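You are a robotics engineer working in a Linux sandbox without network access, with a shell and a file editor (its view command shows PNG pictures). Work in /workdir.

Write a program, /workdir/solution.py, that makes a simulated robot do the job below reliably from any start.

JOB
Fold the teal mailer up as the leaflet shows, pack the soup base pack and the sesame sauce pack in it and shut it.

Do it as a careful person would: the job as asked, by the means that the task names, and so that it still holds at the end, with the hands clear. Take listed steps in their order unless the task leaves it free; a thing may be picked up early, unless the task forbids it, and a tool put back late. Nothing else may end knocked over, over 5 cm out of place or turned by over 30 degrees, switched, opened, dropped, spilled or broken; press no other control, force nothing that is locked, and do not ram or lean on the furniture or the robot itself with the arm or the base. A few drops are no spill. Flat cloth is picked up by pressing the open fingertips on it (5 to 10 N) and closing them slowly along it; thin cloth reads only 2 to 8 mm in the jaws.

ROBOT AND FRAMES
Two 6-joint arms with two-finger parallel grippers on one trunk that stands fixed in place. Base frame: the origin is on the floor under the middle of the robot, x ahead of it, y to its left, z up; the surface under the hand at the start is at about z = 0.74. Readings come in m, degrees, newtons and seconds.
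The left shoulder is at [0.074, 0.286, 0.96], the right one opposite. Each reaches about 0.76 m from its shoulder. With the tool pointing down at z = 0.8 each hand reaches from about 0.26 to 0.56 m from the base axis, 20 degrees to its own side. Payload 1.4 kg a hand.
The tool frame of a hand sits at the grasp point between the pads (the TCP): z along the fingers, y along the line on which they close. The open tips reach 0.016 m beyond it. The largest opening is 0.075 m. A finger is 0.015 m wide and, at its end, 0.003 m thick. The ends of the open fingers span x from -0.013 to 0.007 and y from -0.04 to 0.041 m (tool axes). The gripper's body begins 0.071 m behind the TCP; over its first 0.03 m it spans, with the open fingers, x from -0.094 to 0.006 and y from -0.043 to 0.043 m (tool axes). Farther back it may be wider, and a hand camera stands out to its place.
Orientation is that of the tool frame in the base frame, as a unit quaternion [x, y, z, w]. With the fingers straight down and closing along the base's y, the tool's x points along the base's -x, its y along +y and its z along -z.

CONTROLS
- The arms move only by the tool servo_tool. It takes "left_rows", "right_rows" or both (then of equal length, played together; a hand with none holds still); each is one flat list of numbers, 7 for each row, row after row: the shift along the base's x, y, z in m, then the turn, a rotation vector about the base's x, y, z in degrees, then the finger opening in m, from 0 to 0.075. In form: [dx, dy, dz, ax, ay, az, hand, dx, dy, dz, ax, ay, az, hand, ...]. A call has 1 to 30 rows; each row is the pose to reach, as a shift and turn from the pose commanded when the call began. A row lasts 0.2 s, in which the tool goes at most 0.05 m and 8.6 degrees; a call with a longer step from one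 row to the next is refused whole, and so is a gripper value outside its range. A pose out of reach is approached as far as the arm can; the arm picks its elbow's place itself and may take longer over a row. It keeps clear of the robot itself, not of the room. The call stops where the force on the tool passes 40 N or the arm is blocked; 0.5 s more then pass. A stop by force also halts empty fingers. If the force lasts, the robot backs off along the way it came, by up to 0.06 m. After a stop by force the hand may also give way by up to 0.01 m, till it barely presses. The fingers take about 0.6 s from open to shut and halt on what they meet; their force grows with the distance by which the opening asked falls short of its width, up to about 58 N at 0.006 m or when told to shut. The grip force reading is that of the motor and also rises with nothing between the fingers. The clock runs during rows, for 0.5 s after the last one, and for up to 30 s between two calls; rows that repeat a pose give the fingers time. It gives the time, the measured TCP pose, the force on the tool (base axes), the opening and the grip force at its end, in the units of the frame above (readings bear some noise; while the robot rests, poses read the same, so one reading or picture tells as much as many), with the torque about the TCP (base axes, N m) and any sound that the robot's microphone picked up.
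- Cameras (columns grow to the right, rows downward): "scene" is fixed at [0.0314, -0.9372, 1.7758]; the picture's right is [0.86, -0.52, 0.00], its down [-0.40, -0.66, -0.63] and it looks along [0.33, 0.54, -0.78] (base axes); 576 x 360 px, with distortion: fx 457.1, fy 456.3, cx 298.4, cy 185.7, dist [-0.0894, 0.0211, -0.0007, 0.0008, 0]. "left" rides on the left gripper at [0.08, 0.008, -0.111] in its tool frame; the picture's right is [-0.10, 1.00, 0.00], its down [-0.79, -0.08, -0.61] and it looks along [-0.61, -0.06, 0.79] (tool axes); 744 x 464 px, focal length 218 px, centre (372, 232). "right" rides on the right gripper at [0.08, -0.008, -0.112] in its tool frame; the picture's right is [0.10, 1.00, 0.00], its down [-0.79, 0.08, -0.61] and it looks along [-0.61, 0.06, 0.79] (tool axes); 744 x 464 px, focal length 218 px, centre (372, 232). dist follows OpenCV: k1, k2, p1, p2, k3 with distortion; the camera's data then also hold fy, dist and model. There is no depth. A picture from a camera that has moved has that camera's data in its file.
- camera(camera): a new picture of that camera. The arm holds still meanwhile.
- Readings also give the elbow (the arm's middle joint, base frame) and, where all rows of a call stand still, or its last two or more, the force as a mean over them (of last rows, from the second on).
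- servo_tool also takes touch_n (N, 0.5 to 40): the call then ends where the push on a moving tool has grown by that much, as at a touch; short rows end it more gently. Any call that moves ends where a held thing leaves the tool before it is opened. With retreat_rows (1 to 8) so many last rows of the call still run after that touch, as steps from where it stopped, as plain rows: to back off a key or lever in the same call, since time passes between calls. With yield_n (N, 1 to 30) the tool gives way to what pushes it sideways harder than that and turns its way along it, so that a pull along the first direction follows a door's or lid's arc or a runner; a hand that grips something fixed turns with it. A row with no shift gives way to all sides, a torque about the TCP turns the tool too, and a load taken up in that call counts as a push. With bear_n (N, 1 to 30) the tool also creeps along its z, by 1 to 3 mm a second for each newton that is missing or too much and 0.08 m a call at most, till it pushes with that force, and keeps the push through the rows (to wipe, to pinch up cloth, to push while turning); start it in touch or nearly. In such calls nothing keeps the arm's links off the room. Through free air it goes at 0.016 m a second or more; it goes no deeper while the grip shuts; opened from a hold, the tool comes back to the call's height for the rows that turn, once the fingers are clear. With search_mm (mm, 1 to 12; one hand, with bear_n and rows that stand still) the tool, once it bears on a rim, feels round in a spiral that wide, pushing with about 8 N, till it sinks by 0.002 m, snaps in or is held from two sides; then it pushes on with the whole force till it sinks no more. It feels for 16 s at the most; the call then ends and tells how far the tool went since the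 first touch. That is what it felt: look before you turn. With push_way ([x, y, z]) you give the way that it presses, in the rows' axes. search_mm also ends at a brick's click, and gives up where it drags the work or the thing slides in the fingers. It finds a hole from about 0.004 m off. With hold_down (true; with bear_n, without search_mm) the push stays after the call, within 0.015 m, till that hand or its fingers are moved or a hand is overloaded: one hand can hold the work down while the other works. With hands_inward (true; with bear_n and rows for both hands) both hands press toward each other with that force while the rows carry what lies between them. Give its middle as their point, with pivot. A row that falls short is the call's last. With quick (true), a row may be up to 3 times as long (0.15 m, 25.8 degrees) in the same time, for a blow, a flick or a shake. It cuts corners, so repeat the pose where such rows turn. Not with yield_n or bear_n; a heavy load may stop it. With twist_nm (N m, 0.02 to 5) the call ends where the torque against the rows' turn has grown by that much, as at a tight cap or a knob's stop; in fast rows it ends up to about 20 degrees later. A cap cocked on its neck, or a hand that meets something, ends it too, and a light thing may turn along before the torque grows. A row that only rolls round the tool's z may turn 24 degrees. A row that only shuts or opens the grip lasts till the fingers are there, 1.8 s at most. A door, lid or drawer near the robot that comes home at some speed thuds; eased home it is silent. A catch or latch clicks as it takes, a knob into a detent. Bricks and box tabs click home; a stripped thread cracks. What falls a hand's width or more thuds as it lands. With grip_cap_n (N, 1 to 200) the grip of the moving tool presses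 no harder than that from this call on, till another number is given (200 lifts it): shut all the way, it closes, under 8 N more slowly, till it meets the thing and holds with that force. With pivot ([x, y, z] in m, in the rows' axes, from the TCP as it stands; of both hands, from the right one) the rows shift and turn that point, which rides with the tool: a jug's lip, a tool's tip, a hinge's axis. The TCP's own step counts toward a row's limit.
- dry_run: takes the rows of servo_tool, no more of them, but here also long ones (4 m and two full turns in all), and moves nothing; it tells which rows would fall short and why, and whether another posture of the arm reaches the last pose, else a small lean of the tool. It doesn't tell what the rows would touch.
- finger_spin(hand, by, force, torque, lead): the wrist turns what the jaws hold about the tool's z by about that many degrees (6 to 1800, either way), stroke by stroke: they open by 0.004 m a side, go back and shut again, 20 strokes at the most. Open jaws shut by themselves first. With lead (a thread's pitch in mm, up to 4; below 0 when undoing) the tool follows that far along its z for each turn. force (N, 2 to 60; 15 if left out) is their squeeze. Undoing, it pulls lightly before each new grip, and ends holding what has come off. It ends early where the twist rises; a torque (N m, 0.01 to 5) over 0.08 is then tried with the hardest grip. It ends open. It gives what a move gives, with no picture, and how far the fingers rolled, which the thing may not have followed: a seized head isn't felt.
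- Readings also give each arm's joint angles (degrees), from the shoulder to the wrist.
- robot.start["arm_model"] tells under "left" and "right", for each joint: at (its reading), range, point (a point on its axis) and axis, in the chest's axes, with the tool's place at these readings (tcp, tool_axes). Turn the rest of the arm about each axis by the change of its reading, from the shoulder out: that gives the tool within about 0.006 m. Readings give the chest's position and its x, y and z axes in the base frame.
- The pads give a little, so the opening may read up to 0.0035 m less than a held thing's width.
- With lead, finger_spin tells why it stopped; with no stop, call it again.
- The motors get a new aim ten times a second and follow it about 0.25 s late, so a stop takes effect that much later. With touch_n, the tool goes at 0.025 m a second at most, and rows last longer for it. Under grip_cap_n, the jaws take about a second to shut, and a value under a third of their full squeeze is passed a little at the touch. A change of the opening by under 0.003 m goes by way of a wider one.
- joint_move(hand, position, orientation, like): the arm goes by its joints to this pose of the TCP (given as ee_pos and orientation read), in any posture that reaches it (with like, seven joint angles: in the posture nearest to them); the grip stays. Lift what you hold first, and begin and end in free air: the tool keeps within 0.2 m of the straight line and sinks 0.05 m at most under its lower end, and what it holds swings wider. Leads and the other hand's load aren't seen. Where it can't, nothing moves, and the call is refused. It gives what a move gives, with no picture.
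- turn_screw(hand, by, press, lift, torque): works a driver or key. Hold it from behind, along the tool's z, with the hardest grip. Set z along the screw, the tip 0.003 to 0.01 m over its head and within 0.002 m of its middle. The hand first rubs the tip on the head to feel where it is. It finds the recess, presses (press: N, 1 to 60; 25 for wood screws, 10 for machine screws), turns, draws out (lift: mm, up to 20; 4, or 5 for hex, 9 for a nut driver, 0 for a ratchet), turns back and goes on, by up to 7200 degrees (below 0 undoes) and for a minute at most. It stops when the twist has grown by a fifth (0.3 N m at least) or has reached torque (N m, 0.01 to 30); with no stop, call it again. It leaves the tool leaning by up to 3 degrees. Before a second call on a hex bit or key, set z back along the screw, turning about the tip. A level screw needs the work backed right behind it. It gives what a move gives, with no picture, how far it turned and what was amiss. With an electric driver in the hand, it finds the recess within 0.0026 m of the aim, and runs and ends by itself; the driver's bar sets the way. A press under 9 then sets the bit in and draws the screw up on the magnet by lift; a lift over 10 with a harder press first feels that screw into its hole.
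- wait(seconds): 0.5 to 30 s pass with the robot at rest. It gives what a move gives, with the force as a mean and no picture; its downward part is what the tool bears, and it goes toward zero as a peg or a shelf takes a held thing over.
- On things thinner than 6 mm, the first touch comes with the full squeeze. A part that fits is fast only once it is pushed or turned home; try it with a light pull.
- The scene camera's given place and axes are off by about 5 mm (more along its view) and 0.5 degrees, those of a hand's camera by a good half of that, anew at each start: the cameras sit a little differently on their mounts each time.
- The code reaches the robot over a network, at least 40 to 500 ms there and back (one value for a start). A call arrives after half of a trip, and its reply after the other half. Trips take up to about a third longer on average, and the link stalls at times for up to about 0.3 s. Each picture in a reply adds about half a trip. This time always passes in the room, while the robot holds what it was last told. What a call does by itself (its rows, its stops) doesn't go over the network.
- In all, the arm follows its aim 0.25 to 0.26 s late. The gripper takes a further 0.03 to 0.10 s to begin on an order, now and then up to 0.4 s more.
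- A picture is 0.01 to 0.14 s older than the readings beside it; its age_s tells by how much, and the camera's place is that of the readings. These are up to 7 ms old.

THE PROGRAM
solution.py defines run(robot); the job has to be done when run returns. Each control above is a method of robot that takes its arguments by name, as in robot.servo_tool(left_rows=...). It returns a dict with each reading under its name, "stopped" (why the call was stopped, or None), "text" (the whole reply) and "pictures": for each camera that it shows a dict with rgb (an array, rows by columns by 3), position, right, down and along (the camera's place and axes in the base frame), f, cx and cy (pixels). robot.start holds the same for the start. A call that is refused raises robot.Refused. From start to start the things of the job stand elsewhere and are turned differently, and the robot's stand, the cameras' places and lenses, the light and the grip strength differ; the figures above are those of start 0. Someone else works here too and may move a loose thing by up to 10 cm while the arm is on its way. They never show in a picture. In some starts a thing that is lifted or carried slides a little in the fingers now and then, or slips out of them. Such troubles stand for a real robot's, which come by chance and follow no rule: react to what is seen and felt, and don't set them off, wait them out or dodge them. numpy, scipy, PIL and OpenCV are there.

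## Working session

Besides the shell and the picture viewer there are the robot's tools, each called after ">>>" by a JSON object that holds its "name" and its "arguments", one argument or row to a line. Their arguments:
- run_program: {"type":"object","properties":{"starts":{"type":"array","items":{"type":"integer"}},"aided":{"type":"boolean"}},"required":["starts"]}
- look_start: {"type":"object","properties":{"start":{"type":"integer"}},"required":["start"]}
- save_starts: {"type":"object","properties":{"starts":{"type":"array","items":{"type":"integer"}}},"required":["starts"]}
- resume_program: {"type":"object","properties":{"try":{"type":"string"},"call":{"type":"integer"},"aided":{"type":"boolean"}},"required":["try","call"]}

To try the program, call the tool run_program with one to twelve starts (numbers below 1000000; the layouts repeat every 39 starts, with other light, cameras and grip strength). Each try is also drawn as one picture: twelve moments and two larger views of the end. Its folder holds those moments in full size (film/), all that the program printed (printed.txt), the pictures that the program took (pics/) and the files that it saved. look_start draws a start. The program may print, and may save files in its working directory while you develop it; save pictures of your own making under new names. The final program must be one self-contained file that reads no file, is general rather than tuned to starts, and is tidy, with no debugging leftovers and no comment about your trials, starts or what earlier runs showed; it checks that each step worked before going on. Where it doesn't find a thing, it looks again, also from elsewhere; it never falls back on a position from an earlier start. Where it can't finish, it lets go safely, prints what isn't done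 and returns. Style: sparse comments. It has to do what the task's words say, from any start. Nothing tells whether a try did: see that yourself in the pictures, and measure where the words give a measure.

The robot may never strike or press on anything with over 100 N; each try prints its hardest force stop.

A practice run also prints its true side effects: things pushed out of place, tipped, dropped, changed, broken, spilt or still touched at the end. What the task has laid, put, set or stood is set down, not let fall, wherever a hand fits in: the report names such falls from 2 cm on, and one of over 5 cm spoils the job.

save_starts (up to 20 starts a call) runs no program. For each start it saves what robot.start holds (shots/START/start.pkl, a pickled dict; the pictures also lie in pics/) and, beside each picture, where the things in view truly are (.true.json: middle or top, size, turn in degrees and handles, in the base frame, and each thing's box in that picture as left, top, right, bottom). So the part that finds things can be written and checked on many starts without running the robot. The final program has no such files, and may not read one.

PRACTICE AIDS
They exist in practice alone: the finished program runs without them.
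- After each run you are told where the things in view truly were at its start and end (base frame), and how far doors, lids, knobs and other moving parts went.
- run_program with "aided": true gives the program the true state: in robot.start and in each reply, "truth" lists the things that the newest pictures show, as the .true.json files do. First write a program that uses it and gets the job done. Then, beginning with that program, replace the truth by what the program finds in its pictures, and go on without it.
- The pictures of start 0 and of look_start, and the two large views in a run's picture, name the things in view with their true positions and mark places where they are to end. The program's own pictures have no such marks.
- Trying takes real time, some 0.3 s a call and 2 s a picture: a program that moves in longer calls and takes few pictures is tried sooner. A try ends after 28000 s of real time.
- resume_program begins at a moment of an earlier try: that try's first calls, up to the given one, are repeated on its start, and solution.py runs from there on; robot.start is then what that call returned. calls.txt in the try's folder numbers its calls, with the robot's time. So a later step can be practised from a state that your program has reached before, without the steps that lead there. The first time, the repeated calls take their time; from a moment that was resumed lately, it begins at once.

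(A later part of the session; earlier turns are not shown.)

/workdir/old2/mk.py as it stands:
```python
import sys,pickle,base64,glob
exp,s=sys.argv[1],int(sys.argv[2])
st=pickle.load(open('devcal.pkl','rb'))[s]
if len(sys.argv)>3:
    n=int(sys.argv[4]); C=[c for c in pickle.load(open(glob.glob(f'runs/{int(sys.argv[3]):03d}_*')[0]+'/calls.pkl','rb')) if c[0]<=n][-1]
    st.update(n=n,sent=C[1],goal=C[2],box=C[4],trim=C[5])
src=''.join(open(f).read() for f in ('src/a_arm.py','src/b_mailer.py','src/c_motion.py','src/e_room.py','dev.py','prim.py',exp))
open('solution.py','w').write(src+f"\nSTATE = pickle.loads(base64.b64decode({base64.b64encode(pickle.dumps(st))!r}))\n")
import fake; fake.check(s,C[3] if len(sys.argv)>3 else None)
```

```bash
cd /workdir && cat src/a_arm.py src/b_mailer.py src/c_motion.py
```

```text
"""Folds a roll-end mailer with two arms, packs two packs in it and shuts it.

Lengths are in mm and angles in degrees. The world frame is the base frame lowered to the table top.
The box frame sits under the middle of the box's floor: x to its right side, y toward its lid, z up.
"""
import re
from collections import namedtuple
from contextlib import suppress
from functools import partial
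from itertools import product

import cv2
import numpy as np
from scipy.optimize import least_squares
from scipy.spatial import ConvexHull
from scipy.spatial.transform import Rotation

TABLE = np.array([0.0, 0.0, 740.0])
SIDE = {"left": 1, "right": -1}
HAND = {1: "right", -1: "left"}
OTHER = {"left": "right", "right": "left"}
DOWN = np.diag([-1.0, 1.0, -1.0])
WIDE = 75.0
SHELF = 165.0  # front edge of the plate that carries the arms
TIP = np.array([1.5, 0.0, 16.0])
NO_FORCE = np.zeros(3)

# A pose of the tool, its opening, and the force and torque that the fingertips are to put on what they touch.
Pose = namedtuple("Pose", "p R opening force torque", defaults=(0.0, NO_FORCE, NO_FORCE))


class Failed(Exception):
    """A step could not be done."""


def vec(*values):
    return np.array(values, float)


def unit(v):
    v = np.asarray(v, float)
    return v / (np.linalg.norm(v, axis=-1, keepdims=True) + 1e-12)


def sin(deg):
    return np.sin(np.radians(deg))


def cos(deg):
    return np.cos(np.radians(deg))


def heading(v):
    return np.degrees(np.arctan2(v[1], v[0]))


def spin(deg):
    return np.exp(1j * np.radians(deg))


def flatten(points):
    """Points of the table are complex numbers x + iy."""
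    return points[..., 0] + 1j * points[..., 1]


def raised(z, height):
    return np.stack(np.broadcast_arrays(np.real(z), np.imag(z), height), -1)


def wrap(deg, period=360.0):
    return (deg + period / 2) % period - period / 2


def rot(axis, deg):
    i, j = {"x": (1, 2), "y": (2, 0), "z": (0, 1)}[axis]
    R = np.eye(3)
    R[i, i] = R[j, j] = cos(deg)
    R[j, i] = sin(deg)
    R[i, j] = -R[j, i]
    return R


def turn(rotvec):
    return cv2.Rodrigues(np.radians(np.asarray(rotvec, float)))[0]


def rotvec(R):
    return Rotation.from_matrix(R).as_rotvec(degrees=True)


def block(middle, half):
    return vec(*middle) + vec(*half) * [(x, y, z) for x in (-1, 1) for y in (-1, 1) for z in (-1, 1)]


def facing(along, camera):
    """The tool's orientation with its fingers along one direction and its camera toward another."""
    z, y = unit(along), unit(np.cross(along, camera))
    return np.array([np.cross(y, z), y, z]).T


def tip_at(point, R, opening=0.0, force=NO_FORCE):
    return Pose(vec(*point) - R @ TIP, R, opening, vec(*force))


def blend(a, b, t):
    return Pose(*(x + t * (y - x) for x, y in zip(a, b)))._replace(R=turn(t * rotvec(b.R @ a.R.T)) @ a.R)


def stride(a, b, step, swing):
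    """How many steps of this length and turn lie between two poses."""
    return max(np.linalg.norm(b.p - a.p) / step, np.linalg.norm(rotvec(b.R @ a.R.T)) / swing)


class Arm:
    """Kinematics of one arm, and the errors between its readings and its true pose."""

    LIMITS = vec((-148, 173), (-88, 118), (22, 175), (-88, 88), (2, 178), (-118, 118))
    UPPER, FORE, BEND, DROP = 264.0, np.hypot(245, 60), heading((245, 60)), 74.0
    HAND = vec(44, 0, 166.3)
    STIFFNESS = vec(80, 80, 80, 10, 10, 10)
    MASSES = ((1, 1.47, (0, 0, 130)), (2, 0.98, (-54, 0, 122)), (3, 0.47, (6, 0, -57)),
              (4, 0.4, (0, 0, 0)), (5, 0.6, (-10, 0, -70)))
    SAG = vec(0.04, 0.04, 0.16, 0.35, 0.85, 0.85)
    # Spread of the errors: joint zeros, sag, the arm's seat (shift, tilt), the camera's seat (shift, turn).
    SPREAD = np.r_[2, 2, 2, 4, 2, 3, 0.04, 0.08, 0.2, 0.2, 6, 6, 5, 0.5, 0.7, 2, 2, 2, 0.2, 0.2, 0.2]

    def __init__(self, name):
        self.name, self.side = name, SIDE[name]
        self.seat = vec(60, 300 * self.side, 220)
        self.errors = np.zeros(len(self.SPREAD))
        self.mount = vec(80, 7.85 * self.side, -111.6), rot("z", 180 + 5.65 * self.side) @ rot("y", 37.73) @ rot("z", -90)

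    def chain(self, q):
        s = self.side
        links = ((2, -s, 0, self.seat), (1, 1, 0, (20, 0, 0)), (1, 1, 0, (0, 0, self.UPPER)),
                 (1, 1, 180, (-60, 0, 245)), (0, s, 90, (0, 0, -self.DROP)), (2, s, 0, (0, 0, 0)))
        p, R, points, axes, frames = np.zeros(3), np.eye(3), [], [], []
        for angle, (axis, sign, zero, offset) in zip(q, links):
            p = p + R @ offset
            R = R @ rot("xyz"[axis], sign * (angle - zero))
            points.append(p)
            axes.append(sign * R[:, axis])
            frames.append(R)
        R = R @ DOWN
        return p + R @ self.HAND, R, np.array(points), np.array(axes), frames

    def solve(self, p, R):
        """Joint angles at which the tool reads as this pose; if it is too far, the elbow passes its limit."""
        wrist = p - R @ self.HAND - self.seat
        out, M = flatten(wrist), R @ DOWN
        x_axis, y_axis, z_axis = (flatten(M[..., k]) * np.abs(out) / out for k in range(3))
        pitch, roll = heading((M[..., 2, 2], z_axis.real)), heading((y_axis.imag, x_axis.imag))
        lean = -np.degrees(np.arcsin(np.clip(z_axis.imag, -1, 1)))
        r, z = np.abs(out) - 20 + self.DROP * sin(pitch), wrist[..., 2] + self.DROP * cos(pitch)
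        c = (r * r + z * z - self.UPPER ** 2 - self.FORE ** 2) / (2 * self.UPPER * self.FORE)
        fold = np.degrees(np.arccos(np.clip(c, -1, 0.99))) - 100 * np.maximum(c - 0.99, 0)
        shoulder = heading((z, r)) - heading((self.UPPER + self.FORE * cos(fold), self.FORE * sin(fold)))
        elbow = fold + self.BEND
        return np.stack([-self.side * np.angle(out, deg=True), shoulder, elbow, 180 + pitch - shoulder - elbow,
                         90 + self.side * lean, self.side * roll], -1)

    def slack(self, q):
        return np.minimum(q - self.LIMITS[:, 0], self.LIMITS[:, 1] - q).min(-1)

    def limited(self, q):
        inside = np.clip(q, *self.LIMITS.T)
        inside[1] -= (inside[2] - q[2]) / 2
        return inside

    def torques(self, q, force, torque):
        p, R, points, axes, _ = self.chain(q)
        return np.cross(axes, p + R @ TIP - points) @ force / 1000 + axes @ torque

    def weight(self, q):
        _, _, points, axes, frames = self.chain(q)
        torques = np.zeros(6)
        for k, mass, centre in self.MASSES:
            arm = (points[k] + frames[k] @ centre - points)[:k + 1]
            torques[:k + 1] -= 0.00981 * mass * (axes[:k + 1, 0] * arm[:, 1] - axes[:k + 1, 1] * arm[:, 0])
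        return torques

    def tool(self, q, push=None, errors=None):
        """True pose of the tool at these joint readings."""
        e = self.errors if errors is None else errors
        load = self.weight(q) - (self.torques(q, *push) if np.any(push) else 0)
        p, R = self.chain(q + e[:6] + (self.SAG + np.r_[0, e[6:10], 0]) * load)[:2]
        tilt = turn((e[13], e[14], 0))
        return self.seat + e[10:13] + tilt @ (p - self.seat), tilt @ R

    def camera(self, q, push=None, errors=None):
        e = self.errors if errors is None else errors
        p, R = self.tool(q, push, e)
        return p + R @ (self.mount[0] + e[15:18]), R @ turn(e[18:21]) @ self.mount[1]

    def joints(self, pose):
        """Joint readings at which the tool truly has this pose."""
        p, R = pose.p, pose.R
        for _ in range(3):
            q = self.solve(p, R)
            (read_p, read_R), (true_p, true_R) = self.chain(q)[:2], self.tool(q, pose[3:])
            p, R = pose.p + read_p - true_p, pose.R @ true_R.T @ read_R
        return self.solve(p, R)

    def aim(self, pose):
        """Joint command that brings the soft arm to this pose while it pushes with the pose's force."""
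        q = self.joints(pose)
        return q + np.degrees(self.torques(q, *pose[3:]) / self.STIFFNESS)

    def parts(self, pose):
        """Corners of convex blocks that hold the camera, the gripper, the wrist, the fingers and the arm's links."""
        _, _, joints, _, frames = self.chain(self.solve(pose.p, pose.R))
        half = pose.opening / 2
        blade = vec(*((x, half + y, z) for z, back, thick in ((16, -4, 3), (-52, -78, 25))
                      for x in (7, back) for y in (0, thick)))
        hand = [block((88, 8 * self.side, -122), (22, 22, 22)), block((-44, 0, -70), (51, max(46, half + 26), 22)),
                block((-44, 0, -145), (40, 40, 55)), blade, blade * (1, -1, 1)]
        cube = block((0, 0, 0), (45, 45, 45))
        links = [np.r_[a + cube @ frame.T, b + cube @ frame.T] for a, b, frame in zip(joints[1:4], joints[2:], frames[1:])]
        return [pose.p + part @ pose.R.T for part in hand] + links

    def clearance(self, pose, points):
        """How far the hand and arm keep from the table and from these points."""
        parts = self.parts(pose)
        planes = (ConvexHull(part).equations for part in parts)
        return min(np.concatenate(parts)[:, 2].min(), *((e[:, :3] @ points.T + e[:, 3:]).max(0).min() for e in planes))

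    def sweep(self, a, b):
        """Poses from a to b that keep the fingertips on a line and turn the wrist's joints evenly."""
        qa, qb = self.solve(a.p, a.R), self.solve(b.p, b.R)
        wide = np.linalg.norm(rotvec(b.R @ a.R.T)) > 25
        poses = []
        for t in np.linspace(0, 1, int(np.abs(qb - qa).max() / 13) + 2)[1:-1] if wide else ():
            q, tip = qa + t * (qb - qa), (1 - t) * (a.p + a.R @ TIP) + t * (b.p + b.R @ TIP)
            R = even = self.chain(q)[1]
            for _ in range(3):
                R = rot("z", self.side * (q[0] - self.solve(tip - R @ TIP, R)[0])) @ even
            poses.append(blend(a, b, t)._replace(p=tip - R @ TIP, R=R))
        return poses + [b]


CARD = 3.0
WALL_Y, LID_Y, TUCK_Y, FRONT_EDGE = 51.5, 110.5, 210.0, -109.7
EAR_X, WING_X, WING_EDGE = 85.0, 77.0, 126.2
OUTER_X, TOP_X, INNER_X, FLAP_EDGE = 88.5, 147.4, 154.2, 209.7
MARK = {1: "+", -1: "-"}
ROLLED = {"outer": 90, "top": 82, "inner": 98, "front ear": 91, "back ear": 91}
Panel = namedtuple("Panel", "parent hinge outward outline")


def make_panels():
    """The panels of the flat blank, parents first. A name ends in + on the right side and in - on the left."""
    def both(half):
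        return half + [(-x, y) for x, y in half[::-1] if x]

    middle = {
        "floor": (None, (0, WALL_Y), (0, -1), both([(OUTER_X, -WALL_Y), (OUTER_X, WALL_Y)])),
        "front": ("floor", (0, -WALL_Y), (0, -1), both([(0, -99), (5.5, -100.2), (9.1, -104.7), (10.4, FRONT_EDGE),
                                                        (EAR_X, FRONT_EDGE), (EAR_X, -WALL_Y)])),
        "back": ("floor", (0, WALL_Y), (0, 1), both([(EAR_X, WALL_Y), (EAR_X, LID_Y)])),
        "lid": ("back", (0, LID_Y), (0, 1), both([(WING_X, LID_Y), (WING_X, TUCK_Y)])),
        "tuck": ("lid", (0, TUCK_Y), (0, 1), both([(72.4, TUCK_Y), (72.4, 240.7), (68.1, 252), (59.9, 259.2),
                                                   (51, 261.5)])),
    }
    ear = [(EAR_X, 54.5), (126.6, 54.8), (131.6, 57), (131.6, 92), (106.7, 106.4), (EAR_X, 107.8)]
    right = {
        "front ear": ("front", (EAR_X, 0), [(x, -y) for x, y in ear[::-1]]),
        "back ear": ("back", (EAR_X, 0), ear),
        "wing": ("lid", (WING_X, 0), [(WING_X, 112), (88.9, 114.6), (99.3, 120.6), (110.8, 131.7),
                                      (WING_EDGE, 153.1), (WING_EDGE, 185.2), (WING_X, 202.5)]),
        "outer": ("floor", (OUTER_X, 0), [(OUTER_X, -51.7), (TOP_X, -53), (TOP_X, 53), (OUTER_X, 51.7)]),
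        "top": ("outer", (TOP_X, 0), [(TOP_X, -49), (INNER_X, -48.7), (INNER_X, 48.7), (TOP_X, 49)]),
        "inner": ("top", (INNER_X, 0), [(INNER_X, -48.7), (FLAP_EDGE, -46), (FLAP_EDGE, 46), (INNER_X, 48.7)]),
    }
    panels = {name: Panel(parent, vec(*hinge, CARD / 2), vec(*outward, 0), vec(*outline))
              for name, (parent, hinge, outward, outline) in middle.items()}
    for s, mark in MARK.items():
        for name, (parent, hinge, outline) in right.items():
            panels[name + mark] = Panel(parent + mark * (parent in right), vec(s * hinge[0], 0, CARD / 2),
                                        vec(s, 0, 0), vec(*outline[::s]) * (s, 1))
    return panels


PANELS = make_panels()


def folded(angles):
    """For each panel, the rotation and shift that take it from the flat blank to its place in the box frame."""
    frames = {None: (np.eye(3), np.zeros(3))}
    for name, panel in PANELS.items():
        R, t = frames[panel.parent]
        x, y, _ = panel.outward * angles.get(name, 0.0)
        fold = rot("x", y) if y else rot("y", -x)
        frames[name] = R @ fold, t + R @ (panel.hinge - fold @ panel.hinge)
    return frames


def spot(name, point, angles):
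    """Where a point of the flat blank lies once its panel is folded."""
    R, t = folded(angles)[name]
    return R @ point + t


class Mailer(dict):
    """The mailer's pose (x, y, z, yaw, pitch, roll) and the fold of each panel; what is not named is zero."""

    def __missing__(self, key):
        return 0.0

    def but(self, changes):
        return Mailer({**self, **changes})

    def plus(self, keys, steps):
        return self.but({key: self[key] + step for key, step in zip(keys, steps)})

    def frame(self):
        R = rot("z", self["yaw"]) @ rot("x", self["pitch"]) @ rot("y", self["roll"])
        return R, vec(self["x"], self["y"], self["z"])

    def frames(self):
        (B, origin), local = self.frame(), folded(self)
        R, t = map(np.array, zip(*(local[name] for name in PANELS)))
        return B @ R, t @ B.T + origin

    def polygons(self):
        return [panel.outline @ R[:, :2].T + R[:, 2] * CARD / 2 + t
                for panel, R, t in zip(PANELS.values(), *self.frames())]

    def rocked(self, tipped):
        """The mailer resting on its floor or, tipped, on its back wall and lid."""
        return self.but(dict(floor=tipped * self["back"]))

    def stances(self):
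        return [self.rocked(False), self.rocked(True)] if 10 < self["back"] < 45 else [self]

    def place(self):
        return complex(self["x"], self["y"]), self["yaw"]

    def placed(self, z, yaw):
        return self.but(dict(x=z.real, y=z.imag, yaw=yaw))


def dots(polygons):
    """Points strewn over convex polygons."""
    points = []
    for polygon, scale in product(polygons, (1, 0.7, 0.35)):
        ring = scale * polygon + (1 - scale) * (polygon.min(0) + polygon.max(0)) / 2
        points += [np.linspace(a, b, 2 + int(np.linalg.norm(b - a) / 14))[1:] for a, b in zip(ring, np.roll(ring, 1, 0))]
    return np.concatenate(points)


class Hands:
    """Moves both hands through true world poses."""

    def __init__(self, robot):
        self.robot, self.reply, self.carrying, self.heard = robot, robot.start, False, ""
        self.arms = {name: Arm(name) for name in SIDE}
        self.sent, self.goal, self.trim = {}, {}, {}
        for name in SIDE:
            self.forget(name, min(WIDE, self.opening(name)))

    def read(self, name):
        return Pose(1000 * np.array(self.reply[name + "_ee_pos"]) - TABLE,
                    Rotation.from_quat(self.reply[name + "_orientation"]).as_matrix())

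    def angles(self, name):
        return np.delete(np.array(self.reply[name + "_joint angles"], float), 2)

    def opening(self, name):
        return 1000 * self.reply[name + "_opening"]

    def pose(self, name):
        push = self.goal[name][3:]
        return Pose(*self.arms[name].tool(self.angles(name), push), self.opening(name), *push)

    def forget(self, name, opening):
        """Takes the pose that the hand has as the commanded one."""
        self.sent[name] = self.read(name)
        self.goal[name] = Pose(*self.arms[name].tool(self.angles(name)), opening)
        self.trim[name] = np.zeros(3)

    def plan(self, paths, step, swing):
        """Splits the hands' paths, waypoint by waypoint, into an equal number of short steps."""
        def steps(a, b):
            return max(stride(a, b, step, swing),
                       np.linalg.norm(b.force - a.force) / 2 + np.linalg.norm(b.torque - a.torque) / 0.3)

        plans = {name: [self.goal[name]] for name in paths}
        for k in range(max(map(len, paths.values()))):
            legs = {name: plans[name][-1:] + self.arms[name].sweep(plans[name][-1], path[min(k, len(path) - 1)])
                    for name, path in paths.items()}
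            count = int(np.ceil(max(1, *((len(leg) - 1) * max(map(steps, leg, leg[1:])) for leg in legs.values()))))
            for name, leg in legs.items():
                for t in np.linspace(0, len(leg) - 1, count + 1)[1:-1]:
                    plans[name].append(blend(leg[int(t)], leg[int(t) + 1], t % 1))
                plans[name].append(leg[-1])
        return {name: plan[1:] for name, plan in plans.items()}

    def rows(self, plans, step):
        """The command for each step of the plans, with more rows where a step would be too long for one."""
        rows = {name: [(self.sent[name], None)] for name in plans}
        for goals in zip(*plans.values()):
            steps = {}
            for name, goal in zip(plans, goals):
                arm = self.arms[name]
                q = arm.limited(arm.aim(goal._replace(p=goal.p + self.trim[name])))
                steps[name] = rows[name][-1][0], Pose(*arm.chain(q)[:2]), goal
            count = 1 + int(max(stride(a, b, min(48, 1.4 * step), 8.4) for a, b, _ in steps.values()))
            for name, (a, b, goal) in steps.items():
                rows[name] += [(blend(a, b, (k + 1) / count), goal) for k in range(count)]
        return {name: row[1:] for name, row in rows.items()}

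    def move(self, paths, step=30.0, swing=7.0, rest=0, **options):
        """Plays a list of poses for each hand that is named."""
        for name, path in paths.items():
            if not self.reaches(name, path, -5):
                raise Failed(f"the {name} hand cannot reach that far")
        rows = self.rows({name: plan + plan[-1:] * rest for name, plan in self.plan(paths, step, swing).items()}, step)
        bearing = {name: [goal] for name, goal in self.goal.items() if goal.force.any()}
        while any(rows.values()):
            if self.send({name: todo[:30] for name, todo in rows.items()}, options):
                rows = {name: todo[30:] for name, todo in rows.items()}
                continue
            let_go = re.search(r"row (\d+).*held thing left", self.reply["text"])
            if not let_go or self.carrying:
                raise Failed(self.reply["stopped"] or "a pose was out of reach")
            plans = {name: [goal for _, goal in todo[int(let_go[1]) - 1:]] for name, todo in rows.items()}
            count = max(map(len, plans.values()))
            rows = self.rows({**{name: goal * count for name, goal in bearing.items()}, **plans}, step)

    def go(self, name, *poses, **options):
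        self.move({name: list(poses)}, **options)

    def grip(self, name, opening, rest=3, **options):
        self.go(name, self.goal[name]._replace(opening=opening), rest=rest, **options)

    def wait(self, seconds):
        self.reply = self.robot.wait(seconds=seconds)

    def reaches(self, name, poses, margin):
        arm = self.arms[name]
        return all(arm.slack(arm.aim(pose)) > margin for pose in poses)

    def send(self, batch, options):
        flat = {}
        for name, rows in batch.items():
            p, R = self.sent[name][:2]
            flat[name + "_rows"] = [float(x) for row, goal in rows for x in
                                    (*(row.p - p) / 1000, *rotvec(row.R @ R.T), np.clip(goal.opening, 0, WIDE) / 1000)]
        self.reply = self.robot.servo_tool(**flat, **options)
        self.heard += "".join(re.findall("heard.*", self.reply["text"]))
        stopped = bool(self.reply["stopped"]) or "out of reach" in self.reply["text"]
        for name, rows in batch.items():
            self.sent[name], self.goal[name] = rows[-1]
        for name in SIDE if self.reply["stopped"] else batch if stopped else ():
            self.forget(name, self.goal[name].opening)
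        return not stopped

    def miss(self, name):
        pose, goal = self.pose(name), self.goal[name]
        return pose.p + pose.R @ TIP - goal.p - goal.R @ TIP

    def settle(self, name):
        """Works off what the joints' friction leaves of a move through free air."""
        for _ in range(3):
            if np.linalg.norm(self.miss(name)) < 1:
                break
            self.trim[name] = np.clip(self.trim[name] - 0.9 * self.miss(name), -6, 6)
            self.go(name, self.goal[name])

    def insist(self, name):
        """Pushes harder while the hand stays short of its goal."""
        for _ in range(2):
            goal = self.goal[name]
            if self.miss(name) @ unit(goal.force) < -4:
                self.go(name, goal._replace(force=1.3 * goal.force), step=6)

    def eased(self, name, pose):
        """The pose with no more force than the soft arm gives within its lead over the tool."""
        arm = self.arms[name]
        lead = np.linalg.norm(arm.chain(arm.aim(pose))[0] - arm.chain(arm.joints(pose))[0])
        return pose._replace(force=pose.force * min(1, 88 / lead))

    def rise(self, name, height):
        pose = Pose(*self.goal[name][:3])
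        self.go(name, pose, pose._replace(p=pose.p + (0, 0, height)))
```

```bash
cd /workdir && cat src/d_sight.py src/f_eyes.py
```

```text
class View:
    """A picture, its camera's pose and the measures of colour that are taken from it."""

    def __init__(self, picture, pose, blinds):
        self.p, self.R = pose
        self.focal = vec(picture["f"], picture.get("fy", picture["f"]))
        self.centre = vec(picture["cx"], picture["cy"]) - 0.5
        self.barrel = picture.get("dist", (0, 0))[:2]
        rgb = cv2.GaussianBlur(np.asarray(picture["rgb"], np.float32), (0, 0), 0.9)
        self.size = np.array(rgb.shape[1::-1])
        red, self.light, blue = cv2.split(np.log(rgb + 4))
        self.red, self.blue = red - self.light, blue - self.light
        self.free = np.ones(rgb.shape[:2], np.float32)
        for points in blinds:
            uv = self.project(points[(points - self.p) @ self.R[:, 2] > 5])
            if len(uv) > 2:
                cv2.fillConvexPoly(self.free, cv2.convexHull(uv.astype(np.int32)), 0)
        self.free = cv2.erode(self.free, np.ones((13, 13)), borderValue=0)
        packs = cv2.morphologyEx((self.blue < -0.15).astype(np.float32), cv2.MORPH_OPEN, np.ones((4, 4)))
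        self.open = self.free * (1 - cv2.dilate(packs, np.ones((5, 5))))
        self.teal = np.clip((-0.32 * self.red - 0.68 * self.blue - 0.125) / 0.06, -1, 1) * self.open
        self.coarse = cv2.resize(self.teal, None, fx=0.5, fy=0.5, interpolation=cv2.INTER_AREA)
        level = cv2.GaussianBlur(rgb[..., 1], (0, 0), 5) + 20
        self.slopes = cv2.merge([slope / level for mix in ((-19.0, 22.0, -5.0), (5.0, 8.0, 7.0))
                                 for slope in np.gradient(rgb @ np.float32(mix))[::-1]])

    def project(self, points):
        local = (points - self.p) @ self.R
        xy = np.clip(local[..., :2] / np.maximum(local[..., 2:], 1), -20, 20)
        r2 = (xy * xy).sum(-1, keepdims=True)
        return xy * (1 + self.barrel[0] * r2 + self.barrel[1] * r2 * r2) * self.focal + self.centre

    @staticmethod
    def sample(image, uv):
        grid = uv.reshape(-1, *uv.shape[-2:]).astype(np.float32)
        return cv2.remap(image, grid, None, cv2.INTER_LINEAR).reshape(uv.shape[:-1] + image.shape[2:])

    def from_above(self, image, cells, height=0.0):
        return self.sample(image, self.project(raised(cells, height)))


class Tracker:
    """Fits the jointed model of the mailer to pictures."""

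    SPACING, CORNER = 5.0, vec(-220, -120)

    def __init__(self):
        names = list(PANELS)
        self.owner = np.full((400, 440), -1, np.int32)
        for k, panel in enumerate(PANELS.values()):
            cv2.fillPoly(self.owner, [(panel.outline - self.CORNER).round().astype(np.int32)], k)
        samples = []
        for k, (name, panel) in enumerate(PANELS.items()):
            for a, b in zip(panel.outline, np.roll(panel.outline, -1, 0)):
                count, outward = round(np.linalg.norm(b - a) / self.SPACING), unit(b - a)[::-1] * (1, -1)
                for point in np.linspace(a, b, 2 * count + 1)[1::2]:
                    other = self.owned_by(point + 1.2 * outward)
                    crease = other >= 0 and names[other] == panel.parent
                    if other < 0 or PANELS[names[other]].parent != name:
                        samples.append(((*point, CARD / 2), (*outward, 0), k, other if crease else k))
        self.points, self.outward, self.panel, self.other = map(np.array, zip(*samples))
        self.crease = self.panel != self.other
        self.along = np.cross(self.outward, (0, 0, 1))

    def owned_by(self, xy):
        cell = np.clip(xy - self.CORNER + 0.5, 0, (439, 399)).astype(int)
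        return self.owner[cell[..., 1], cell[..., 0]]

    def rim(self, view, R, t):
        """World points of the panels' edges, on the face of the card that the camera sees."""
        normal = R[:, :, 2]
        side = np.sign(((view.p - t) * normal).sum(1) - CARD / 2)
        a, b = normal[self.panel], normal[self.other]
        lift = np.minimum(side[self.panel], side[self.other]) * CARD / 2 / (1 + np.abs((a * b).sum(1)))
        return np.einsum("nij,nj->ni", R[self.panel], self.points) + t[self.panel] + lift[:, None] * (a + b)

    def edges(self, view, mailer):
        """The edge points in sight: their numbers, pixels, outward normals and lengths in the picture."""
        R, t = mailer.frames()
        points = self.rim(view, R, t)
        flat = (np.r_[[view.p], points] - t[:, None]) @ R - (0, 0, CARD / 2)
        eye, ends = flat[:, :1], flat[:, 1:]
        k, n = np.nonzero(ends[..., 2] * np.sign(eye[..., 2]) < -1.7)
        ray = ends[k, n] - eye[k, 0]
        seen = ~self.crease | ((R[self.panel, :, 2] * R[self.other, :, 2]).sum(1) < cos(25))
        seen[n[self.owned_by(eye[k, 0, :2] - ray[:, :2] * eye[k, 0, 2:] / ray[:, 2:]) == k]] = False
        uv = view.project(points)
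        index = np.flatnonzero(seen & (view.sample(view.open, uv) > 0.5))
        along, outward = (view.project(points[index] + np.einsum("nij,nj->ni", R[self.panel[index]], v[index]))
                          - uv[index] for v in (self.along, self.outward))
        normal = unit(along[:, ::-1] * (1, -1))
        normal *= np.sign((normal * outward).sum(1, keepdims=True))
        return index, uv[index], normal, self.SPACING * np.linalg.norm(along, axis=1)

    def contrast(self, view, index, uv, normal, shading):
        """How much each pixel looks like the edge: teal ends there, or the shade changes."""
        slopes = view.sample(view.slopes, uv)
        tint, shade = (slopes[..., :2] * normal).sum(-1), (slopes[..., 2:] * normal).sum(-1)
        return np.maximum(np.where(self.crease[index], np.abs(tint), -tint), 0) + shading * np.abs(shade)

    def score(self, views, mailer):
        total, polygons = 0.0, mailer.polygons()
        for view in views:
            mask = np.zeros(view.coarse.shape, np.uint8)
            for polygon in polygons:
                cv2.fillPoly(mask, [(8 * view.project(polygon) - 4).astype(np.int32)], 1, shift=4)
            total += 0.4 * cv2.mean(view.coarse, mask)[0] * cv2.countNonZero(mask)
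            index, uv, normal, length = self.edges(view, mailer)
            if len(index):
                total += (np.tanh(self.contrast(view, index, uv, normal, 0.5)) - 0.4) @ length
        return total

    def climb(self, views, mailer, size):
        best = self.score(views, mailer)
        while size > 1:
            trials = [mailer.plus([key], [sign * size * scale])
                      for key, scale in (("x", 1), ("y", 1), ("yaw", 0.5)) for sign in (1, -1)]
            scores = [self.score(views, trial) for trial in trials]
            if max(scores) > best:
                best, mailer = max(scores), trials[np.argmax(scores)]
            else:
                size /= 2
        return mailer

    def search(self, views, mailer, ranges):
        """Tries the pose and, fold by fold, the whole range of each."""
        for size in (12, 6):
            mailer = self.climb(views, mailer, size)
            for name, (low, high) in ranges.items():
                trials = [mailer.but({name: angle}) for angle in np.arange(low, high + 1, 3 if name == "back" else 6)]
                if name == "back":
                    trials = [trial.rocked(tipped) for trial in trials for tipped in (False, True)]
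                mailer = max([mailer] + trials, key=lambda trial: self.score(views, trial))
        return mailer

    def matches(self, view, mailer, span, shading):
        index, uv, normal, length = self.edges(view, mailer)
        if not len(index):
            return index, uv, normal, length
        offsets = np.arange(-span - 0.5, span + 0.6, 0.5)[:, None]
        line = uv + offsets[..., None] * normal
        contrast = self.contrast(view, index, line, normal, shading) * view.sample(view.open, line)
        k = (contrast * np.exp(-0.5 * (offsets / span) ** 2))[1:-1].argmax(0) + 1
        before, peak, after = (contrast[k + d, np.arange(len(k))] for d in (-1, 0, 1))
        offset = offsets[k, 0] + np.clip(0.25 * (after - before) / np.maximum(2 * peak - before - after, 1e-6), -0.5, 0.5)
        return index, uv + offset[:, None] * normal, normal, np.clip(2 * peak - 0.6, 0, 1)

    def refine(self, views, mailer, spreads, spans, shading=0.5):
        """Draws the model's edges onto those of the pictures. Returns it and the share of edges that agree."""
        keys, spread = list(spreads), vec(*spreads.values())
        moved = np.zeros(len(keys))
        for span in spans:
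            found = [self.matches(view, mailer.plus(keys, moved), span, shading) for view in views]
            strength = np.concatenate([match[3] for match in found])

            def gaps(steps):
                frames = mailer.plus(keys, steps).frames()
                return np.concatenate([((view.project(self.rim(view, *frames)[index]) - uv) * normal).sum(1)
                                       for view, (index, uv, normal, _) in zip(views, found)])

            gap = gaps(moved)
            slope = np.clip([(gaps(moved + 1e-3 * e) - gap) * 1e3 for e in np.eye(len(keys))], -30, 30)
            for scale in (2, 3, 4, 5):
                weighted = slope * strength / (1 + (gap * scale / span) ** 2) * (3 / span) ** 2
                step = -np.linalg.solve(weighted @ slope.T + np.diag(spread ** -2), weighted @ gap + moved / spread ** 2)
                moved, gap = moved + step, gap + step @ slope
        return mailer.plus(keys, moved), (strength * (np.abs(gap) < 1.5)).sum() / max(len(gap), 100)

    def fit(self, views, mailer, ranges, wide=False):
        """The best fit from near the expected pose or, if wide, from all round it, and its agreement."""
        starts = mailer.stances()
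        if wide:
            starts += [self.climb(views, start.plus(("x", "y", "yaw"), step), 40) for start in starts
                       for step in ((0, 0, 30), (0, 0, -30), (70, 0, 0), (-70, 0, 0), (0, 70, 0), (0, -70, 0))]
        guess = max((self.search(views, start, ranges) for start in starts), key=partial(self.score, views))
        spreads = dict(x=10, y=10, yaw=4, **{name: 8 for name in PANELS if name in ranges or guess[name]})
        return self.refine(views, guess, spreads, (6, 4, 2.5, 2.5))


class Eyes(Hands):
    """Takes pictures, calibrates the arms on the flat blank and keeps track of the mailer."""

    # Where both hands look at the mailer from: ahead of it, to its side, height, lean and pitch.
    LOOKOUTS = ((-20, 190, 150, 50, 0), (-50, 125, 225, 22, 8), (-80, 180, 110, 60, 25), (30, 160, 200, 35, 0))

    def __init__(self, robot):
        super().__init__(robot)
        self.tracker, self.mailer = Tracker(), Mailer()
        self.rounds, self.views, self.random = [], [], np.random.default_rng(0)

    def view(self, name):
        picture = self.robot.camera(camera=name)["pictures"][name]
        if name in SIDE:
            pose = self.arms[name].camera(self.angles(name), self.goal[name][3:])
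        else:
            pose = 1000 * vec(*picture["position"]) - TABLE, vec(*(picture[k] for k in ("right", "down", "along"))).T
        return View(picture, pose, [part for hand, arm in self.arms.items()
                                    for part in arm.parts(self.pose(hand))[hand == name:]])

    def obstacles(self):
        shelf = raised(SHELF + 1j * np.arange(-330, 331, 20), vec(65, 100, 130)[:, None])
        return np.concatenate([*(dots(mailer.polygons()) for mailer in self.mailer.stances()), *shelf])

    def route(self, name, end):
        """The shortest of some ways to a pose on which the hand keeps clear of everything."""
        arm, start, obstacles = self.arms[name], Pose(*self.goal[name][:3]), self.obstacles()
        ends = [(pose, arm.clearance(pose, obstacles) - 3) for pose in (start, end)]

        def margin(pose):
            need = min(22, *(room + stride(pose, near, 5, 2) for near, room in ends))
            return min(arm.clearance(pose, obstacles) - need, 3 * arm.slack(arm.solve(pose.p, pose.R)) + 9)

        def detours(pose):
            shifts = vec((0, 0, 70), (0, 80, 30), (-70, 30, 30), (0, 40, 130), (0, 170, 50), (-90, 120, 50))
            return [[]] + [[pose._replace(p=pose.p + shift * (1, SIDE[name], 1))] for shift in shifts]

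        ways = sorted((first + second + [end] for first, second in product(detours(start), detours(end))),
                      key=lambda way: sum(stride(a, b, 45, 8) for a, b in zip([start] + way, way)))
        return next((way for least, way in product((0, -10, -25), ways)
                     if all(margin(pose) > least for pose in self.plan({name: way}, 35, 14)[name])), [end])

    def enter(self, poses, **options):
        """Takes hands to new poses through free air."""
        self.move({name: self.route(name, pose) for name, pose in poses.items()}, 42, 7.8, **options)

    @staticmethod
    def parked(name):
        return tip_at((290, 390 * SIDE[name], 190), rot("z", -50 * SIDE[name]) @ DOWN, WIDE)

    def park(self, *names):
        self.enter({name: self.parked(name) for name in names})

    def approach(self, name, pose, **options):
        """Takes one hand to a pose, and the other out of its way."""
        self.enter({name: pose, OTHER[name]: self.parked(OTHER[name])}, **options)

    def survey(self, shift=0.0):
        """Views of the whole table."""
        views = []
        for x, y, z, tilt in ((280, 230, 220, -5), (330, 150, 250, 20)):
            self.enter({name: tip_at((x, y * s - 60 + shift, z), rot("y", -tilt) @ DOWN, WIDE)
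                        for name, s in SIDE.items()}, rest=1)
            views += [self.view(name) for name in SIDE]
        self.park(*SIDE)
        return views + [self.view("scene")]

    def look(self, ranges, pairs=2):
        """Finds the mailer's pose and its folds. Those in ranges may have changed by much."""
        x, y = np.clip((self.mailer["x"], self.mailer["y"]), (340, -100), (420, 50))
        views = []
        for ahead, out, height, lean, pitch in self.LOOKOUTS:
            with suppress(Failed):
                self.enter({name: tip_at((max(x + ahead, 300), y + s * out, height),
                                         rot("y", -pitch) @ rot("x", -s * lean) @ DOWN, WIDE)
                            for name, s in SIDE.items()}, rest=1)
            views += [self.view(name) for name in SIDE]
            if len(views) >= 2 * pairs:
                fit, agreement = self.tracker.fit(views, self.mailer, ranges, wide=len(views) > 2 * pairs)
                if agreement > 0.6:
                    break
        if agreement < 0.45:
            raise Failed("the mailer is not to be made out")
        self.mailer, self.views = fit, views

    def viewpoints(self, name, count):
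        """Poses with very different wrist angles from which the hand's camera sees the blank."""
        arm, random, (B, origin) = self.arms[name], self.random, self.mailer.frame()
        middle, far = origin + B @ (0, 45, 0), np.concatenate(self.mailer.polygons())[:, 0].max()
        poses, angles = [], []
        for _ in range(1500):
            tilt, lean, roll, distance = random.uniform((-30, -50, -105, 230), (60, 50, 105, 350))
            R = rot("z", heading(middle - arm.seat)) @ rot("y", -tilt) @ rot("x", lean) @ rot("z", roll) @ DOWN
            p = middle - R @ (distance * vec(-sin(17), 0, cos(17)) + arm.mount[0]) + random.uniform(-35, 35, 3)
            q = arm.solve(p, R)
            if arm.slack(q) > 12:
                body = np.concatenate(arm.parts(Pose(p, R, WIDE))[:5])
                if body[:, 2].min() > 65 and 185 < body[:, 0].min() and body[:, 0].max() < far:
                    poses.append(Pose(p, R, WIDE))
                    angles.append(q * (1, 1, 1, 1, 1, 0.6))
        gaps, chosen = np.full(len(poses), np.inf), []
        for _ in range(min(count, len(poses))):
            chosen.append(gaps.argmax())
            gaps = np.minimum(gaps, np.linalg.norm(angles - angles[chosen[-1]], axis=1))
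        return [poses[k] for k in sorted(chosen, key=lambda k: angles[k][5])]

    def sight_blank(self, name):
        """The pose of the hand's camera in the box frame, or None if the picture does not show it well."""
        view = self.view(name)
        guess = self.tracker.climb([view], self.mailer, 24)
        spreads = dict(x=30, y=30, z=20, yaw=8, pitch=5, roll=5)
        fit, agreement = self.tracker.refine([view], guess, spreads, (20, 14, 9, 6, 4, 2.5, 2.5), shading=0)
        B, origin = fit.frame()
        return (B.T @ (view.p - origin), B.T @ view.R) if agreement > 0.55 else None

    def adjust(self, rounds):
        """Fits the arms' errors and the blank's pose in each round. Returns the errors and each sighting's misfit."""
        size = 2 * len(Arm.SPREAD)

        def errors(x):
            return dict(zip(SIDE, x[:size].reshape(2, -1) * Arm.SPREAD))

        def misfits(x):
            rows = []
            for (blank, sightings), shift in zip(rounds, x[size:].reshape(-1, 3) * (30, 30, 5)):
                B, origin = blank.plus(("x", "y", "yaw"), shift).frame()
                for name, q, (seen_p, seen_R) in sightings:
                    p, R = self.arms[name].camera(q, errors=errors(x)[name])
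                    rows.append(np.r_[p - origin - B @ seen_p + 150 * (R - B @ seen_R)[:, 2],
                                      4 * rotvec(R @ (B @ seen_R).T)])
            return np.array(rows)

        start = np.r_[np.ravel([arm.errors / Arm.SPREAD for arm in self.arms.values()]), np.zeros(3 * len(rounds))]
        x = least_squares(lambda x: np.r_[misfits(x).ravel() / 0.6, x], start, max_nfev=3, x_scale=100).x
        return errors(x), np.linalg.norm(misfits(x), axis=1)

    def calibrate(self, count=10):
        sightings = []
        for name in SIDE:
            for pose in self.viewpoints(name, count):
                try:
                    self.approach(name, pose, rest=2)
                except Failed:
                    continue
                seen = self.sight_blank(name)
                if seen:
                    sightings.append((name, self.angles(name), seen))
            self.park(name)
        for _ in range(4):
            if min([name for name, *_ in sightings].count(name) for name in SIDE) < count / 2:
                break
            rounds = self.rounds + [(self.mailer, sightings)]
            errors, misfits = self.adjust(rounds)
            misfits = misfits[-len(sightings):]
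            if misfits.max() < 3.5:
                self.rounds = rounds
                for name, arm in self.arms.items():
                    arm.errors = errors[name]
                return
            del sightings[misfits.argmax()]
        raise Failed("the sightings of the blank do not agree")
```

```bash
cd /workdir && cat tr.py rl.py dev.py mk.py; cat lb ll
```

```text
"""tr.py RUN START FROM TO: trace of calls in the box frame"""
from src0 import *
r,s,a,b=map(int,sys.argv[1:5])
def short(k): return ''.join(w[0] for w in k.split()) + k[-1] if ' ' in k else k[0] + k[-1] if k[-1] in '+-' else k[:2]
f=lambda v:','.join(f'{x:.0f}' for x in v); last={}
for c in calls(r,s):
    if a<=c['n']<=b:
        B,o=Mailer(c['mailer']).frame(); out=[]; T=dict(c['truth'][0])
        for h in c['hands']:
            G,P=Pose(*c['goal'][h]),Pose(*c['pose'][h]); tip=lambda P:B.T@(P.p+P.R@TIP-o)
            out.append(f"{h[0]}({f(tip(P))}) m({f(tip(P)-tip(G))}) F({f(B.T@c['reply'][h+'_wrist_force'])}) o{P.opening:.0f}")
        if 'x' in T and c['gauge']:
            z=c['gauge'][0]+c['gauge'][1]*complex(T['x'],T['y']); d=B.T@(vec(z.real,z.imag,0)-o); T.update(x=d[0],y=d[1],yaw=wrap(T['yaw']+np.angle(c['gauge'][1],deg=True)-c['mailer']['yaw']))
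        ch={k:v for k,v in T.items() if abs(v-last.get(k,0))>1.8}; last.update(ch)
        print(c['n'],c['at'][0].split(':')[0][:7],*out,'|',*[f'{short(k)}={v:.0f}' for k,v in ch.items()],c['truth'][1] if len(sys.argv)>5 else '')
"""rl.py RUN START:LOOK ... replays looks with the present tracker"""
from src0 import *
T=Tracker(); ims=[]
for a in sys.argv[2:]:
    s,k=map(int,a.split(':')); D=load(sys.argv[1],s); K=D['looks'][k]; V=[view_of(D['log'][i]) for i in K['pics']]
    for n in range(min(4,len(V)),len(V)+1,2):
        t=time.time(); m,q=T.fit(V[:n],Mailer(K['before']),K['ranges'],n>4)
        print(a,n,f'q{q:.2f} t{time.time()-t:.0f}',*[f"{x}={m[x]:.0f}({K['truth'].get(x,K['truth'].get('tilt',0) if x=='floor' else 0):.0f})" for x in ['x','y','yaw','floor',*K['ranges']]])
        if q>0.6: break
    ims+=[draw(T,v,m) for v in V[:4]]
save('a',grid(ims[:12],4))


import base64, pickle, traceback, zlib, time as _time
np.set_printoptions(suppress=True, precision=1, linewidth=200)
LOG, LOOKS, SNAPS, CALLS = [], [], [], []
def say(*a, **k):
    with open('log.txt', 'a') as f: f.write(' '.join(map(str, a)) + '\n')
print = lambda *a: say('  PRINT', *a)
NAMES = {'front wall': 'front', 'back wall': 'back', 'lid': 'lid', 'tuck flap': 'tuck'}
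for w, m in (('right', '+'), ('left', '-')): NAMES.update({f'{w} front ear': 'front ear' + m, f'{w} back ear': 'back ear' + m, f'{w} lid wing': 'wing' + m, f'{w} outer wall': 'outer' + m, f'{w} wall top': 'top' + m, f'{w} inner wall': 'inner' + m})
def short(k): return ''.join(w[0] for w in k.split()) + k[-1] if ' ' in k else k[0] + k[-1] if k[-1] in '+-' else k[:2]
def true_state(things):
    T = {t['name']: t for t in things or []}; m = Mailer()
    if 'teal mailer' in T:
        t = T['teal mailer']; A = [(0, 0)]; Bb = [t['centre'][:2]]
        for n, xy in (('back wall', (0, 51.5)), ('front wall', (0, -51.5)), ('left outer wall', (-88.5, 0)), ('right outer wall', (88.5, 0))):
            if 'teal mailer ' + n in T: A.append(xy); Bb.append(T['teal mailer ' + n]['pivot'][:2])
        A = [(x, 51.5 + (y - 51.5) * cos(t['tilt'])) for x, y in A]
        a = np.array(A) @ [1, 1j]; c = np.array(Bb) @ [1000, 1000j]
        z = ((c - c.mean()) * np.conj(a - a.mean())).sum() + (3300 if t['tilt'] < 4 else 1) * np.exp(1j * np.radians(t['yaw'])); z /= abs(z); o = c.mean() - z * a.mean()
        m.update(x=o.real, y=o.imag, yaw=np.angle(z, deg=True), tilt=t['tilt'], floor=t['tilt'] * (t['tilt'] > 3))
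    for n, t in T.items():
        if n[12:] in NAMES and 'now' in t: m[NAMES[n[12:]]] = t['now']
    return m, {n[:4]: (round(1000 * t['centre'][0]), round(1000 * t['centre'][1]), round(1000 * t['centre'][2] - 740), round(t['yaw']), t['tilt']) for n, t in T.items() if n.endswith('pack') and 'goal' not in n}
class Spy:
    def __init__(s, robot): s.r = robot; s.start = robot.start; s.Refused = robot.Refused; s.last = robot.start; s.n = STATE.get('n', 0); s.truth = robot.start.get('truth')
    def __getattr__(s, name):
        def call(**kw):
            s.n += 1; r = getattr(s.r, name)(**kw); s.truth = r.get('truth')
            if name == 'camera':
                c = dict(r['pictures'][kw['camera']]); c['rgb'] = cv2.imencode('.png', np.asarray(c['rgb'], np.uint8))[1]
                LOG.append([kw['camera'], c, s.truth, {k: v for k, v in s.last.items() if k not in ('pictures', 'truth', 'text')}, s.n])
            elif name != 'dry_run':
                s.last = r
                extra = [l for l in r['text'].split('\n') if l and not l.startswith(('time', 'left_', 'right_', 'chest', 'stops so far', 'left joints', 'right joints'))]
                if extra: say('  !!', s.n, str(extra)[:230])
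            return r
        return call
class Quit(Exception): pass
class Dev(Job):
    def send(s, batch, options):
        ok = Job.send(s, batch, options)
        import sys; f = sys._getframe(1); chain = []
        while f and len(chain) < 2:
            if f.f_code.co_name not in ('move', 'go', 'grip', 'wrapped', 'carry'): chain.append(f'{f.f_code.co_name}:{f.f_lineno}')
            f = f.f_back
        CALLS.append(dict(n=s.robot.n, at=chain, hands=list(batch), goal={k: tuple(v) for k, v in s.goal.items()}, pose={k: tuple(s.pose(k)) for k in SIDE}, reply={k: v for k, v in s.reply.items() if k not in ('pictures', 'truth')}, truth=[dict(t) for t in true_state(s.robot.truth)], mailer=dict(s.mailer), gauge=s.__dict__.get('gauge')))
        return ok
    def view(s, name):
        v = Job.view(s, name); LOG[-1].append({h: a.errors.copy() for h, a in s.arms.items()}); return v
    def look(s, ranges, pairs=2):
        k, before, t0 = len(LOG), dict(s.mailer), _time.process_time(); fit = s.tracker.fit; got = []
        s.tracker.fit = lambda *a, **kw: (got.append(fit(*a, **kw)), got[-1])[1]
        try: Job.look(s, ranges, pairs)
        finally:
            del s.tracker.fit
            T, P = true_state([t for l in LOG[k:] for t in l[2] or []]); m = s.mailer
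            if 'x' in T:
                if s.__dict__.get('gauged') != len(s.rounds):
                    g = spin(m['yaw'] - T['yaw']); s.gauge = complex(m['x'], m['y']) - g * complex(T['x'], T['y']), g; s.gauged = len(s.rounds)
                    say('  gauge %.1f %.1f %.1f' % (m['x'] - T['x'], m['y'] - T['y'], m['yaw'] - T['yaw']))
                z = s.gauge[0] + s.gauge[1] * complex(T['x'], T['y']); T.update(x=z.real, y=z.imag, yaw=T['yaw'] + np.angle(s.gauge[1], deg=True))
            LOOKS.append(dict(pics=range(k, len(LOG)), before=before, ranges=ranges, fit=dict(m), truth=dict(T), n=s.robot.n, what=s.undone))
            folds = ' '.join(f"{short(k)}={m[k]:.0f}" + (f"({T[k]:.0f})" if k in T and abs(T[k] - m[k]) > 3 else '') for k in PANELS if (abs(m[k]) > 4 or abs(T[k]) > 4) and not (k[-1] in [MARK[x] for x in s.locked] and 'wing' not in k and k not in ranges))
            err = (m['x'] - T['x'], m['y'] - T['y'], wrap(m['yaw'] - T['yaw'])) if 'x' in T else (0, 0, 0)
            say(f"  look{len(LOOKS) - 1} {s.robot.n} ({m['x']:.0f},{m['y']:.0f},{m['yaw']:.0f})", 'err(%.1f,%.1f,%.1f)' % err if T else '', folds, 'q', *[f'{g[1]:.2f}' for g in got], f"tilt{T['tilt']}" if T['tilt'] else '')
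            if OPT.get('rescue') and T and (max(map(abs, err)) > 5 or any(abs(T[k] - m[k]) > 14 for k in ranges if k in T)):
                say('  RESCUE'); T.pop('tilt', 0); s.mailer = m.but(T)
    def adjust(s, rounds):
        e, m = Job.adjust(s, rounds); say('  misfit', len(m), '%.1f %.1f' % (np.median(m), m.max())); return e, m
    def snapshot(s, k):
        d = {n: v for n, v in s.__dict__.items() if n not in ('robot', 'reply', 'tracker', 'arms', 'views', 'table', 'sent', 'goal', 'mailer', 'packs')}; d['rounds'] = [(dict(m), x) for m, x in s.rounds]
        SNAPS.append(pickle.dumps(dict(n=s.robot.n, step=k, d=d, errors={h: a.errors for h, a in s.arms.items()}, table=s.table and {n: np.float16(v) for n, v in s.table.__dict__.items()}, sent={h: tuple(v) for h, v in s.sent.items()}, goal={h: tuple(v) for h, v in s.goal.items()}, mailer=dict(s.mailer), packs={n: tuple(p) for n, p in s.packs.items()})))
def _wrap(name):
    owner = next(c for c in Job.__mro__ if name in vars(c)); inner = vars(owner)[name]
    def wrapped(s_, *a, **k):
        if isinstance(s_, Dev):
            fmt = lambda x: '(' + ','.join(map(fmt, x)) + ')' if isinstance(x, tuple) else fmt((x[0], x[-1])) if isinstance(x, np.ndarray) else x[:5] if isinstance(x, str) else f'{x:.0f}'
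            if name not in ('put_down', 'back_off', 'pick'): s_.snapshot(s_.k)
            say(s_.robot.n, f"t{s_.robot.last['time']:.0f}", name, *map(fmt, (*a, *k.values())), true_state(s_.robot.truth)[1] or '' if name in ('pick', 'rake', 'bend_tuck') else '', fmt(s_.packs[a[0]]) if name in ('pick', 'rake') else '')
            key = s_.k, name; COUNT[key] = COUNT.get(key, 0) + 1
            if COUNT[key] > dict(shove=20, pick=8, put_down=8, rake=4, back_off=5).get(name, OPT.get('tries', 2)) or s_.robot.last['time'] - T0[0] > OPT.get('limit', 9999): say('QUIT'); raise Quit
        return inner(s_, *a, **k)
    setattr(owner, name, wrapped)
COUNT, T0 = {}, [0]
for _n in 'calibrate pick put_down rake shove drag raise_front crease_front raise_back fold_ears roll_side pack_in bend_tuck bend_wing shut_lid back_off'.split(): _wrap(_n)
def run(robot):
    robot = Spy(robot)
    try:
        if 'left_ee_pos' not in robot.start: robot.start = robot.wait(seconds=0.5)
        if robot.start['time'] == 0: STATE.clear()
        b = Dev(robot); b.k = 0; T0[0] = robot.start['time']
        if STATE:
            b.__dict__.update(STATE['d']); b.mailer = Mailer(STATE['mailer']); b.rounds = [(Mailer(m), x) for m, x in b.rounds]; b.packs = {n: Pack(*p) for n, p in STATE['packs'].items()}
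            for h in SIDE: b.arms[h].errors = STATE['errors'][h]; b.sent[h] = Pose(*STATE['sent'][h]); b.goal[h] = Pose(*STATE['goal'][h])
            if STATE['table']: b.table = Floorplan.__new__(Floorplan); b.table.__dict__.update({n: np.float32(v) for n, v in STATE['table'].items()})
        if 'main' in globals(): main(b)
        for k, step in list(enumerate(b.steps()))[STATE.get('step', 0):OPT.get('stop')]:
            b.k = k; step()
        say('DONE', robot.n, 'time', robot.last['time'], 'cpu %.0f' % _time.process_time())
    except Quit: pass
    except Failed as e: say('FAILED', robot.n, b.undone, e)
    except Exception: say('EXC', *[l.strip()[:170] + '\n' for l in traceback.format_exc().split('\n') if l.strip(' ~^')][-9:])
    finally: pickle.dump(dict(log=LOG, looks=LOOKS), open('log.pkl', 'wb')); pickle.dump(dict(snaps=SNAPS, calls=CALLS), open('calls.pkl', 'wb'))
"""mk.py [key=value ...] [from=RUN:CALL] [x=file] | final"""
import sys,glob,pickle,zlib,base64
src=''.join(open(f).read() for f in sorted(glob.glob('src/*.py')))
if sys.argv[1:]!=['final']:
    opt=dict(a.split('=') for a in sys.argv[1:]); state='{}'
    if 'from' in opt:
        r,n=opt.pop('from').split(':'); d=glob.glob(f'runs/{r}*')[0] if '_' not in r else 'runs/'+r.replace('_','_start')
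        S=[s for s in pickle.load(open(d+'/calls.pkl','rb'))['snaps'] if pickle.loads(s)['n']==int(n)][0]
        state=f"pickle.loads(zlib.decompress(base64.b64decode({base64.b64encode(zlib.compress(S))!r})))"; print(d,n)
    extra=open(opt.pop('x')).read() if 'x' in opt else ''
    src+=open('dev.py').read()+extra+f"\nOPT = { {k:int(v) for k,v in opt.items()} }\nSTATE = {state}\n"
open('solution.py','w').write(src); exec(compile(src,'solution.py','exec'),{})
#!/usr/bin/env python3
"""brief logs: lb RUN [starts]"""
import sys,glob,re
r=sys.argv[1]; ds=[f'runs/{int(r):03d}_start{s}' for s in sys.argv[2:]] or sorted(glob.glob(f'runs/{int(r):03d}_*'),key=lambda d:int(d.split('start')[1]))
for d in ds:
    out=[]
    for l in open(d+'/log.txt').read().split('\n'):
        if not l.strip() or 'gauge' in l or 'back_off' in l: continue
        if m:=re.match(r'\s+look(\d+) (\d+) (\S+) (?:err\((\S+)\))?(.*) q ([\d. ]*)(tilt\d+)?',l):
            e=max(abs(float(x)) for x in m[4].split(',')) if m[4] else 0; q=[float(x) for x in m[6].split()]
            if e>3 or len(q)!=1 or min(q)<0.62 or (m[7] and int(m[7][4:])>3): out.append(f'[L{m[1]} {m[3]} e{m[4]} {m[5].strip()} q{m[6].strip()} {m[7] or ""}]')
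            else:
                new=dict(re.findall(r'(\S+)=(\S+)',m[5])); ch=' '.join(f'{k}={v}' for k,v in new.items() if abs(int(v.split('(')[0])-int(old.get(k,'0').split('(')[0]))>12)
                old=new
                if ch: out.append('{'+ch+'}')
        elif m:=re.match(r'(\d+) t\d+ (\w+) ?(\S*)',l):
            if m[2]=='calibrate': old={}
            if m[2]=='put_down': continue
            out.append('.' if m[2]=='shove' else f"{m[1]}:{m[2].split('_')[-1] if m[2] not in ('crease_front','pack_in') else m[2][:6]}{m[3] if m[3] in ('1','-1') else ''}")
        elif 'misfit' in l:
            if float(l.split()[-1])>3: out.append('mis'+l.split()[-1])
        elif 'heard: click' in l and len(l)<32: out.append('*')
        else: out.append('<'+re.sub(r'PRINT Trying to [^:]*: | hand out of reach, approached as far as the arm can|the ','',l.strip())[:100]+'>')
        old=locals().get('old',{})
    print(d[9:],' '.join(out))
#!/bin/bash
# ll [RUN] [START...]
cd /workdir; r=$(ls runs | tail -1 | cut -c1-3); [ $# -gt 0 ] && { [ $1 != - ] && r=$1; shift; }
if [ $# -gt 0 ]; then ds=$(for s in "$@"; do echo runs/${r}_start$s; done); else ds=$(ls -d runs/${r}_*); fi
for d in $ds; do echo "== $d"; cat $d/log.txt; done
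```

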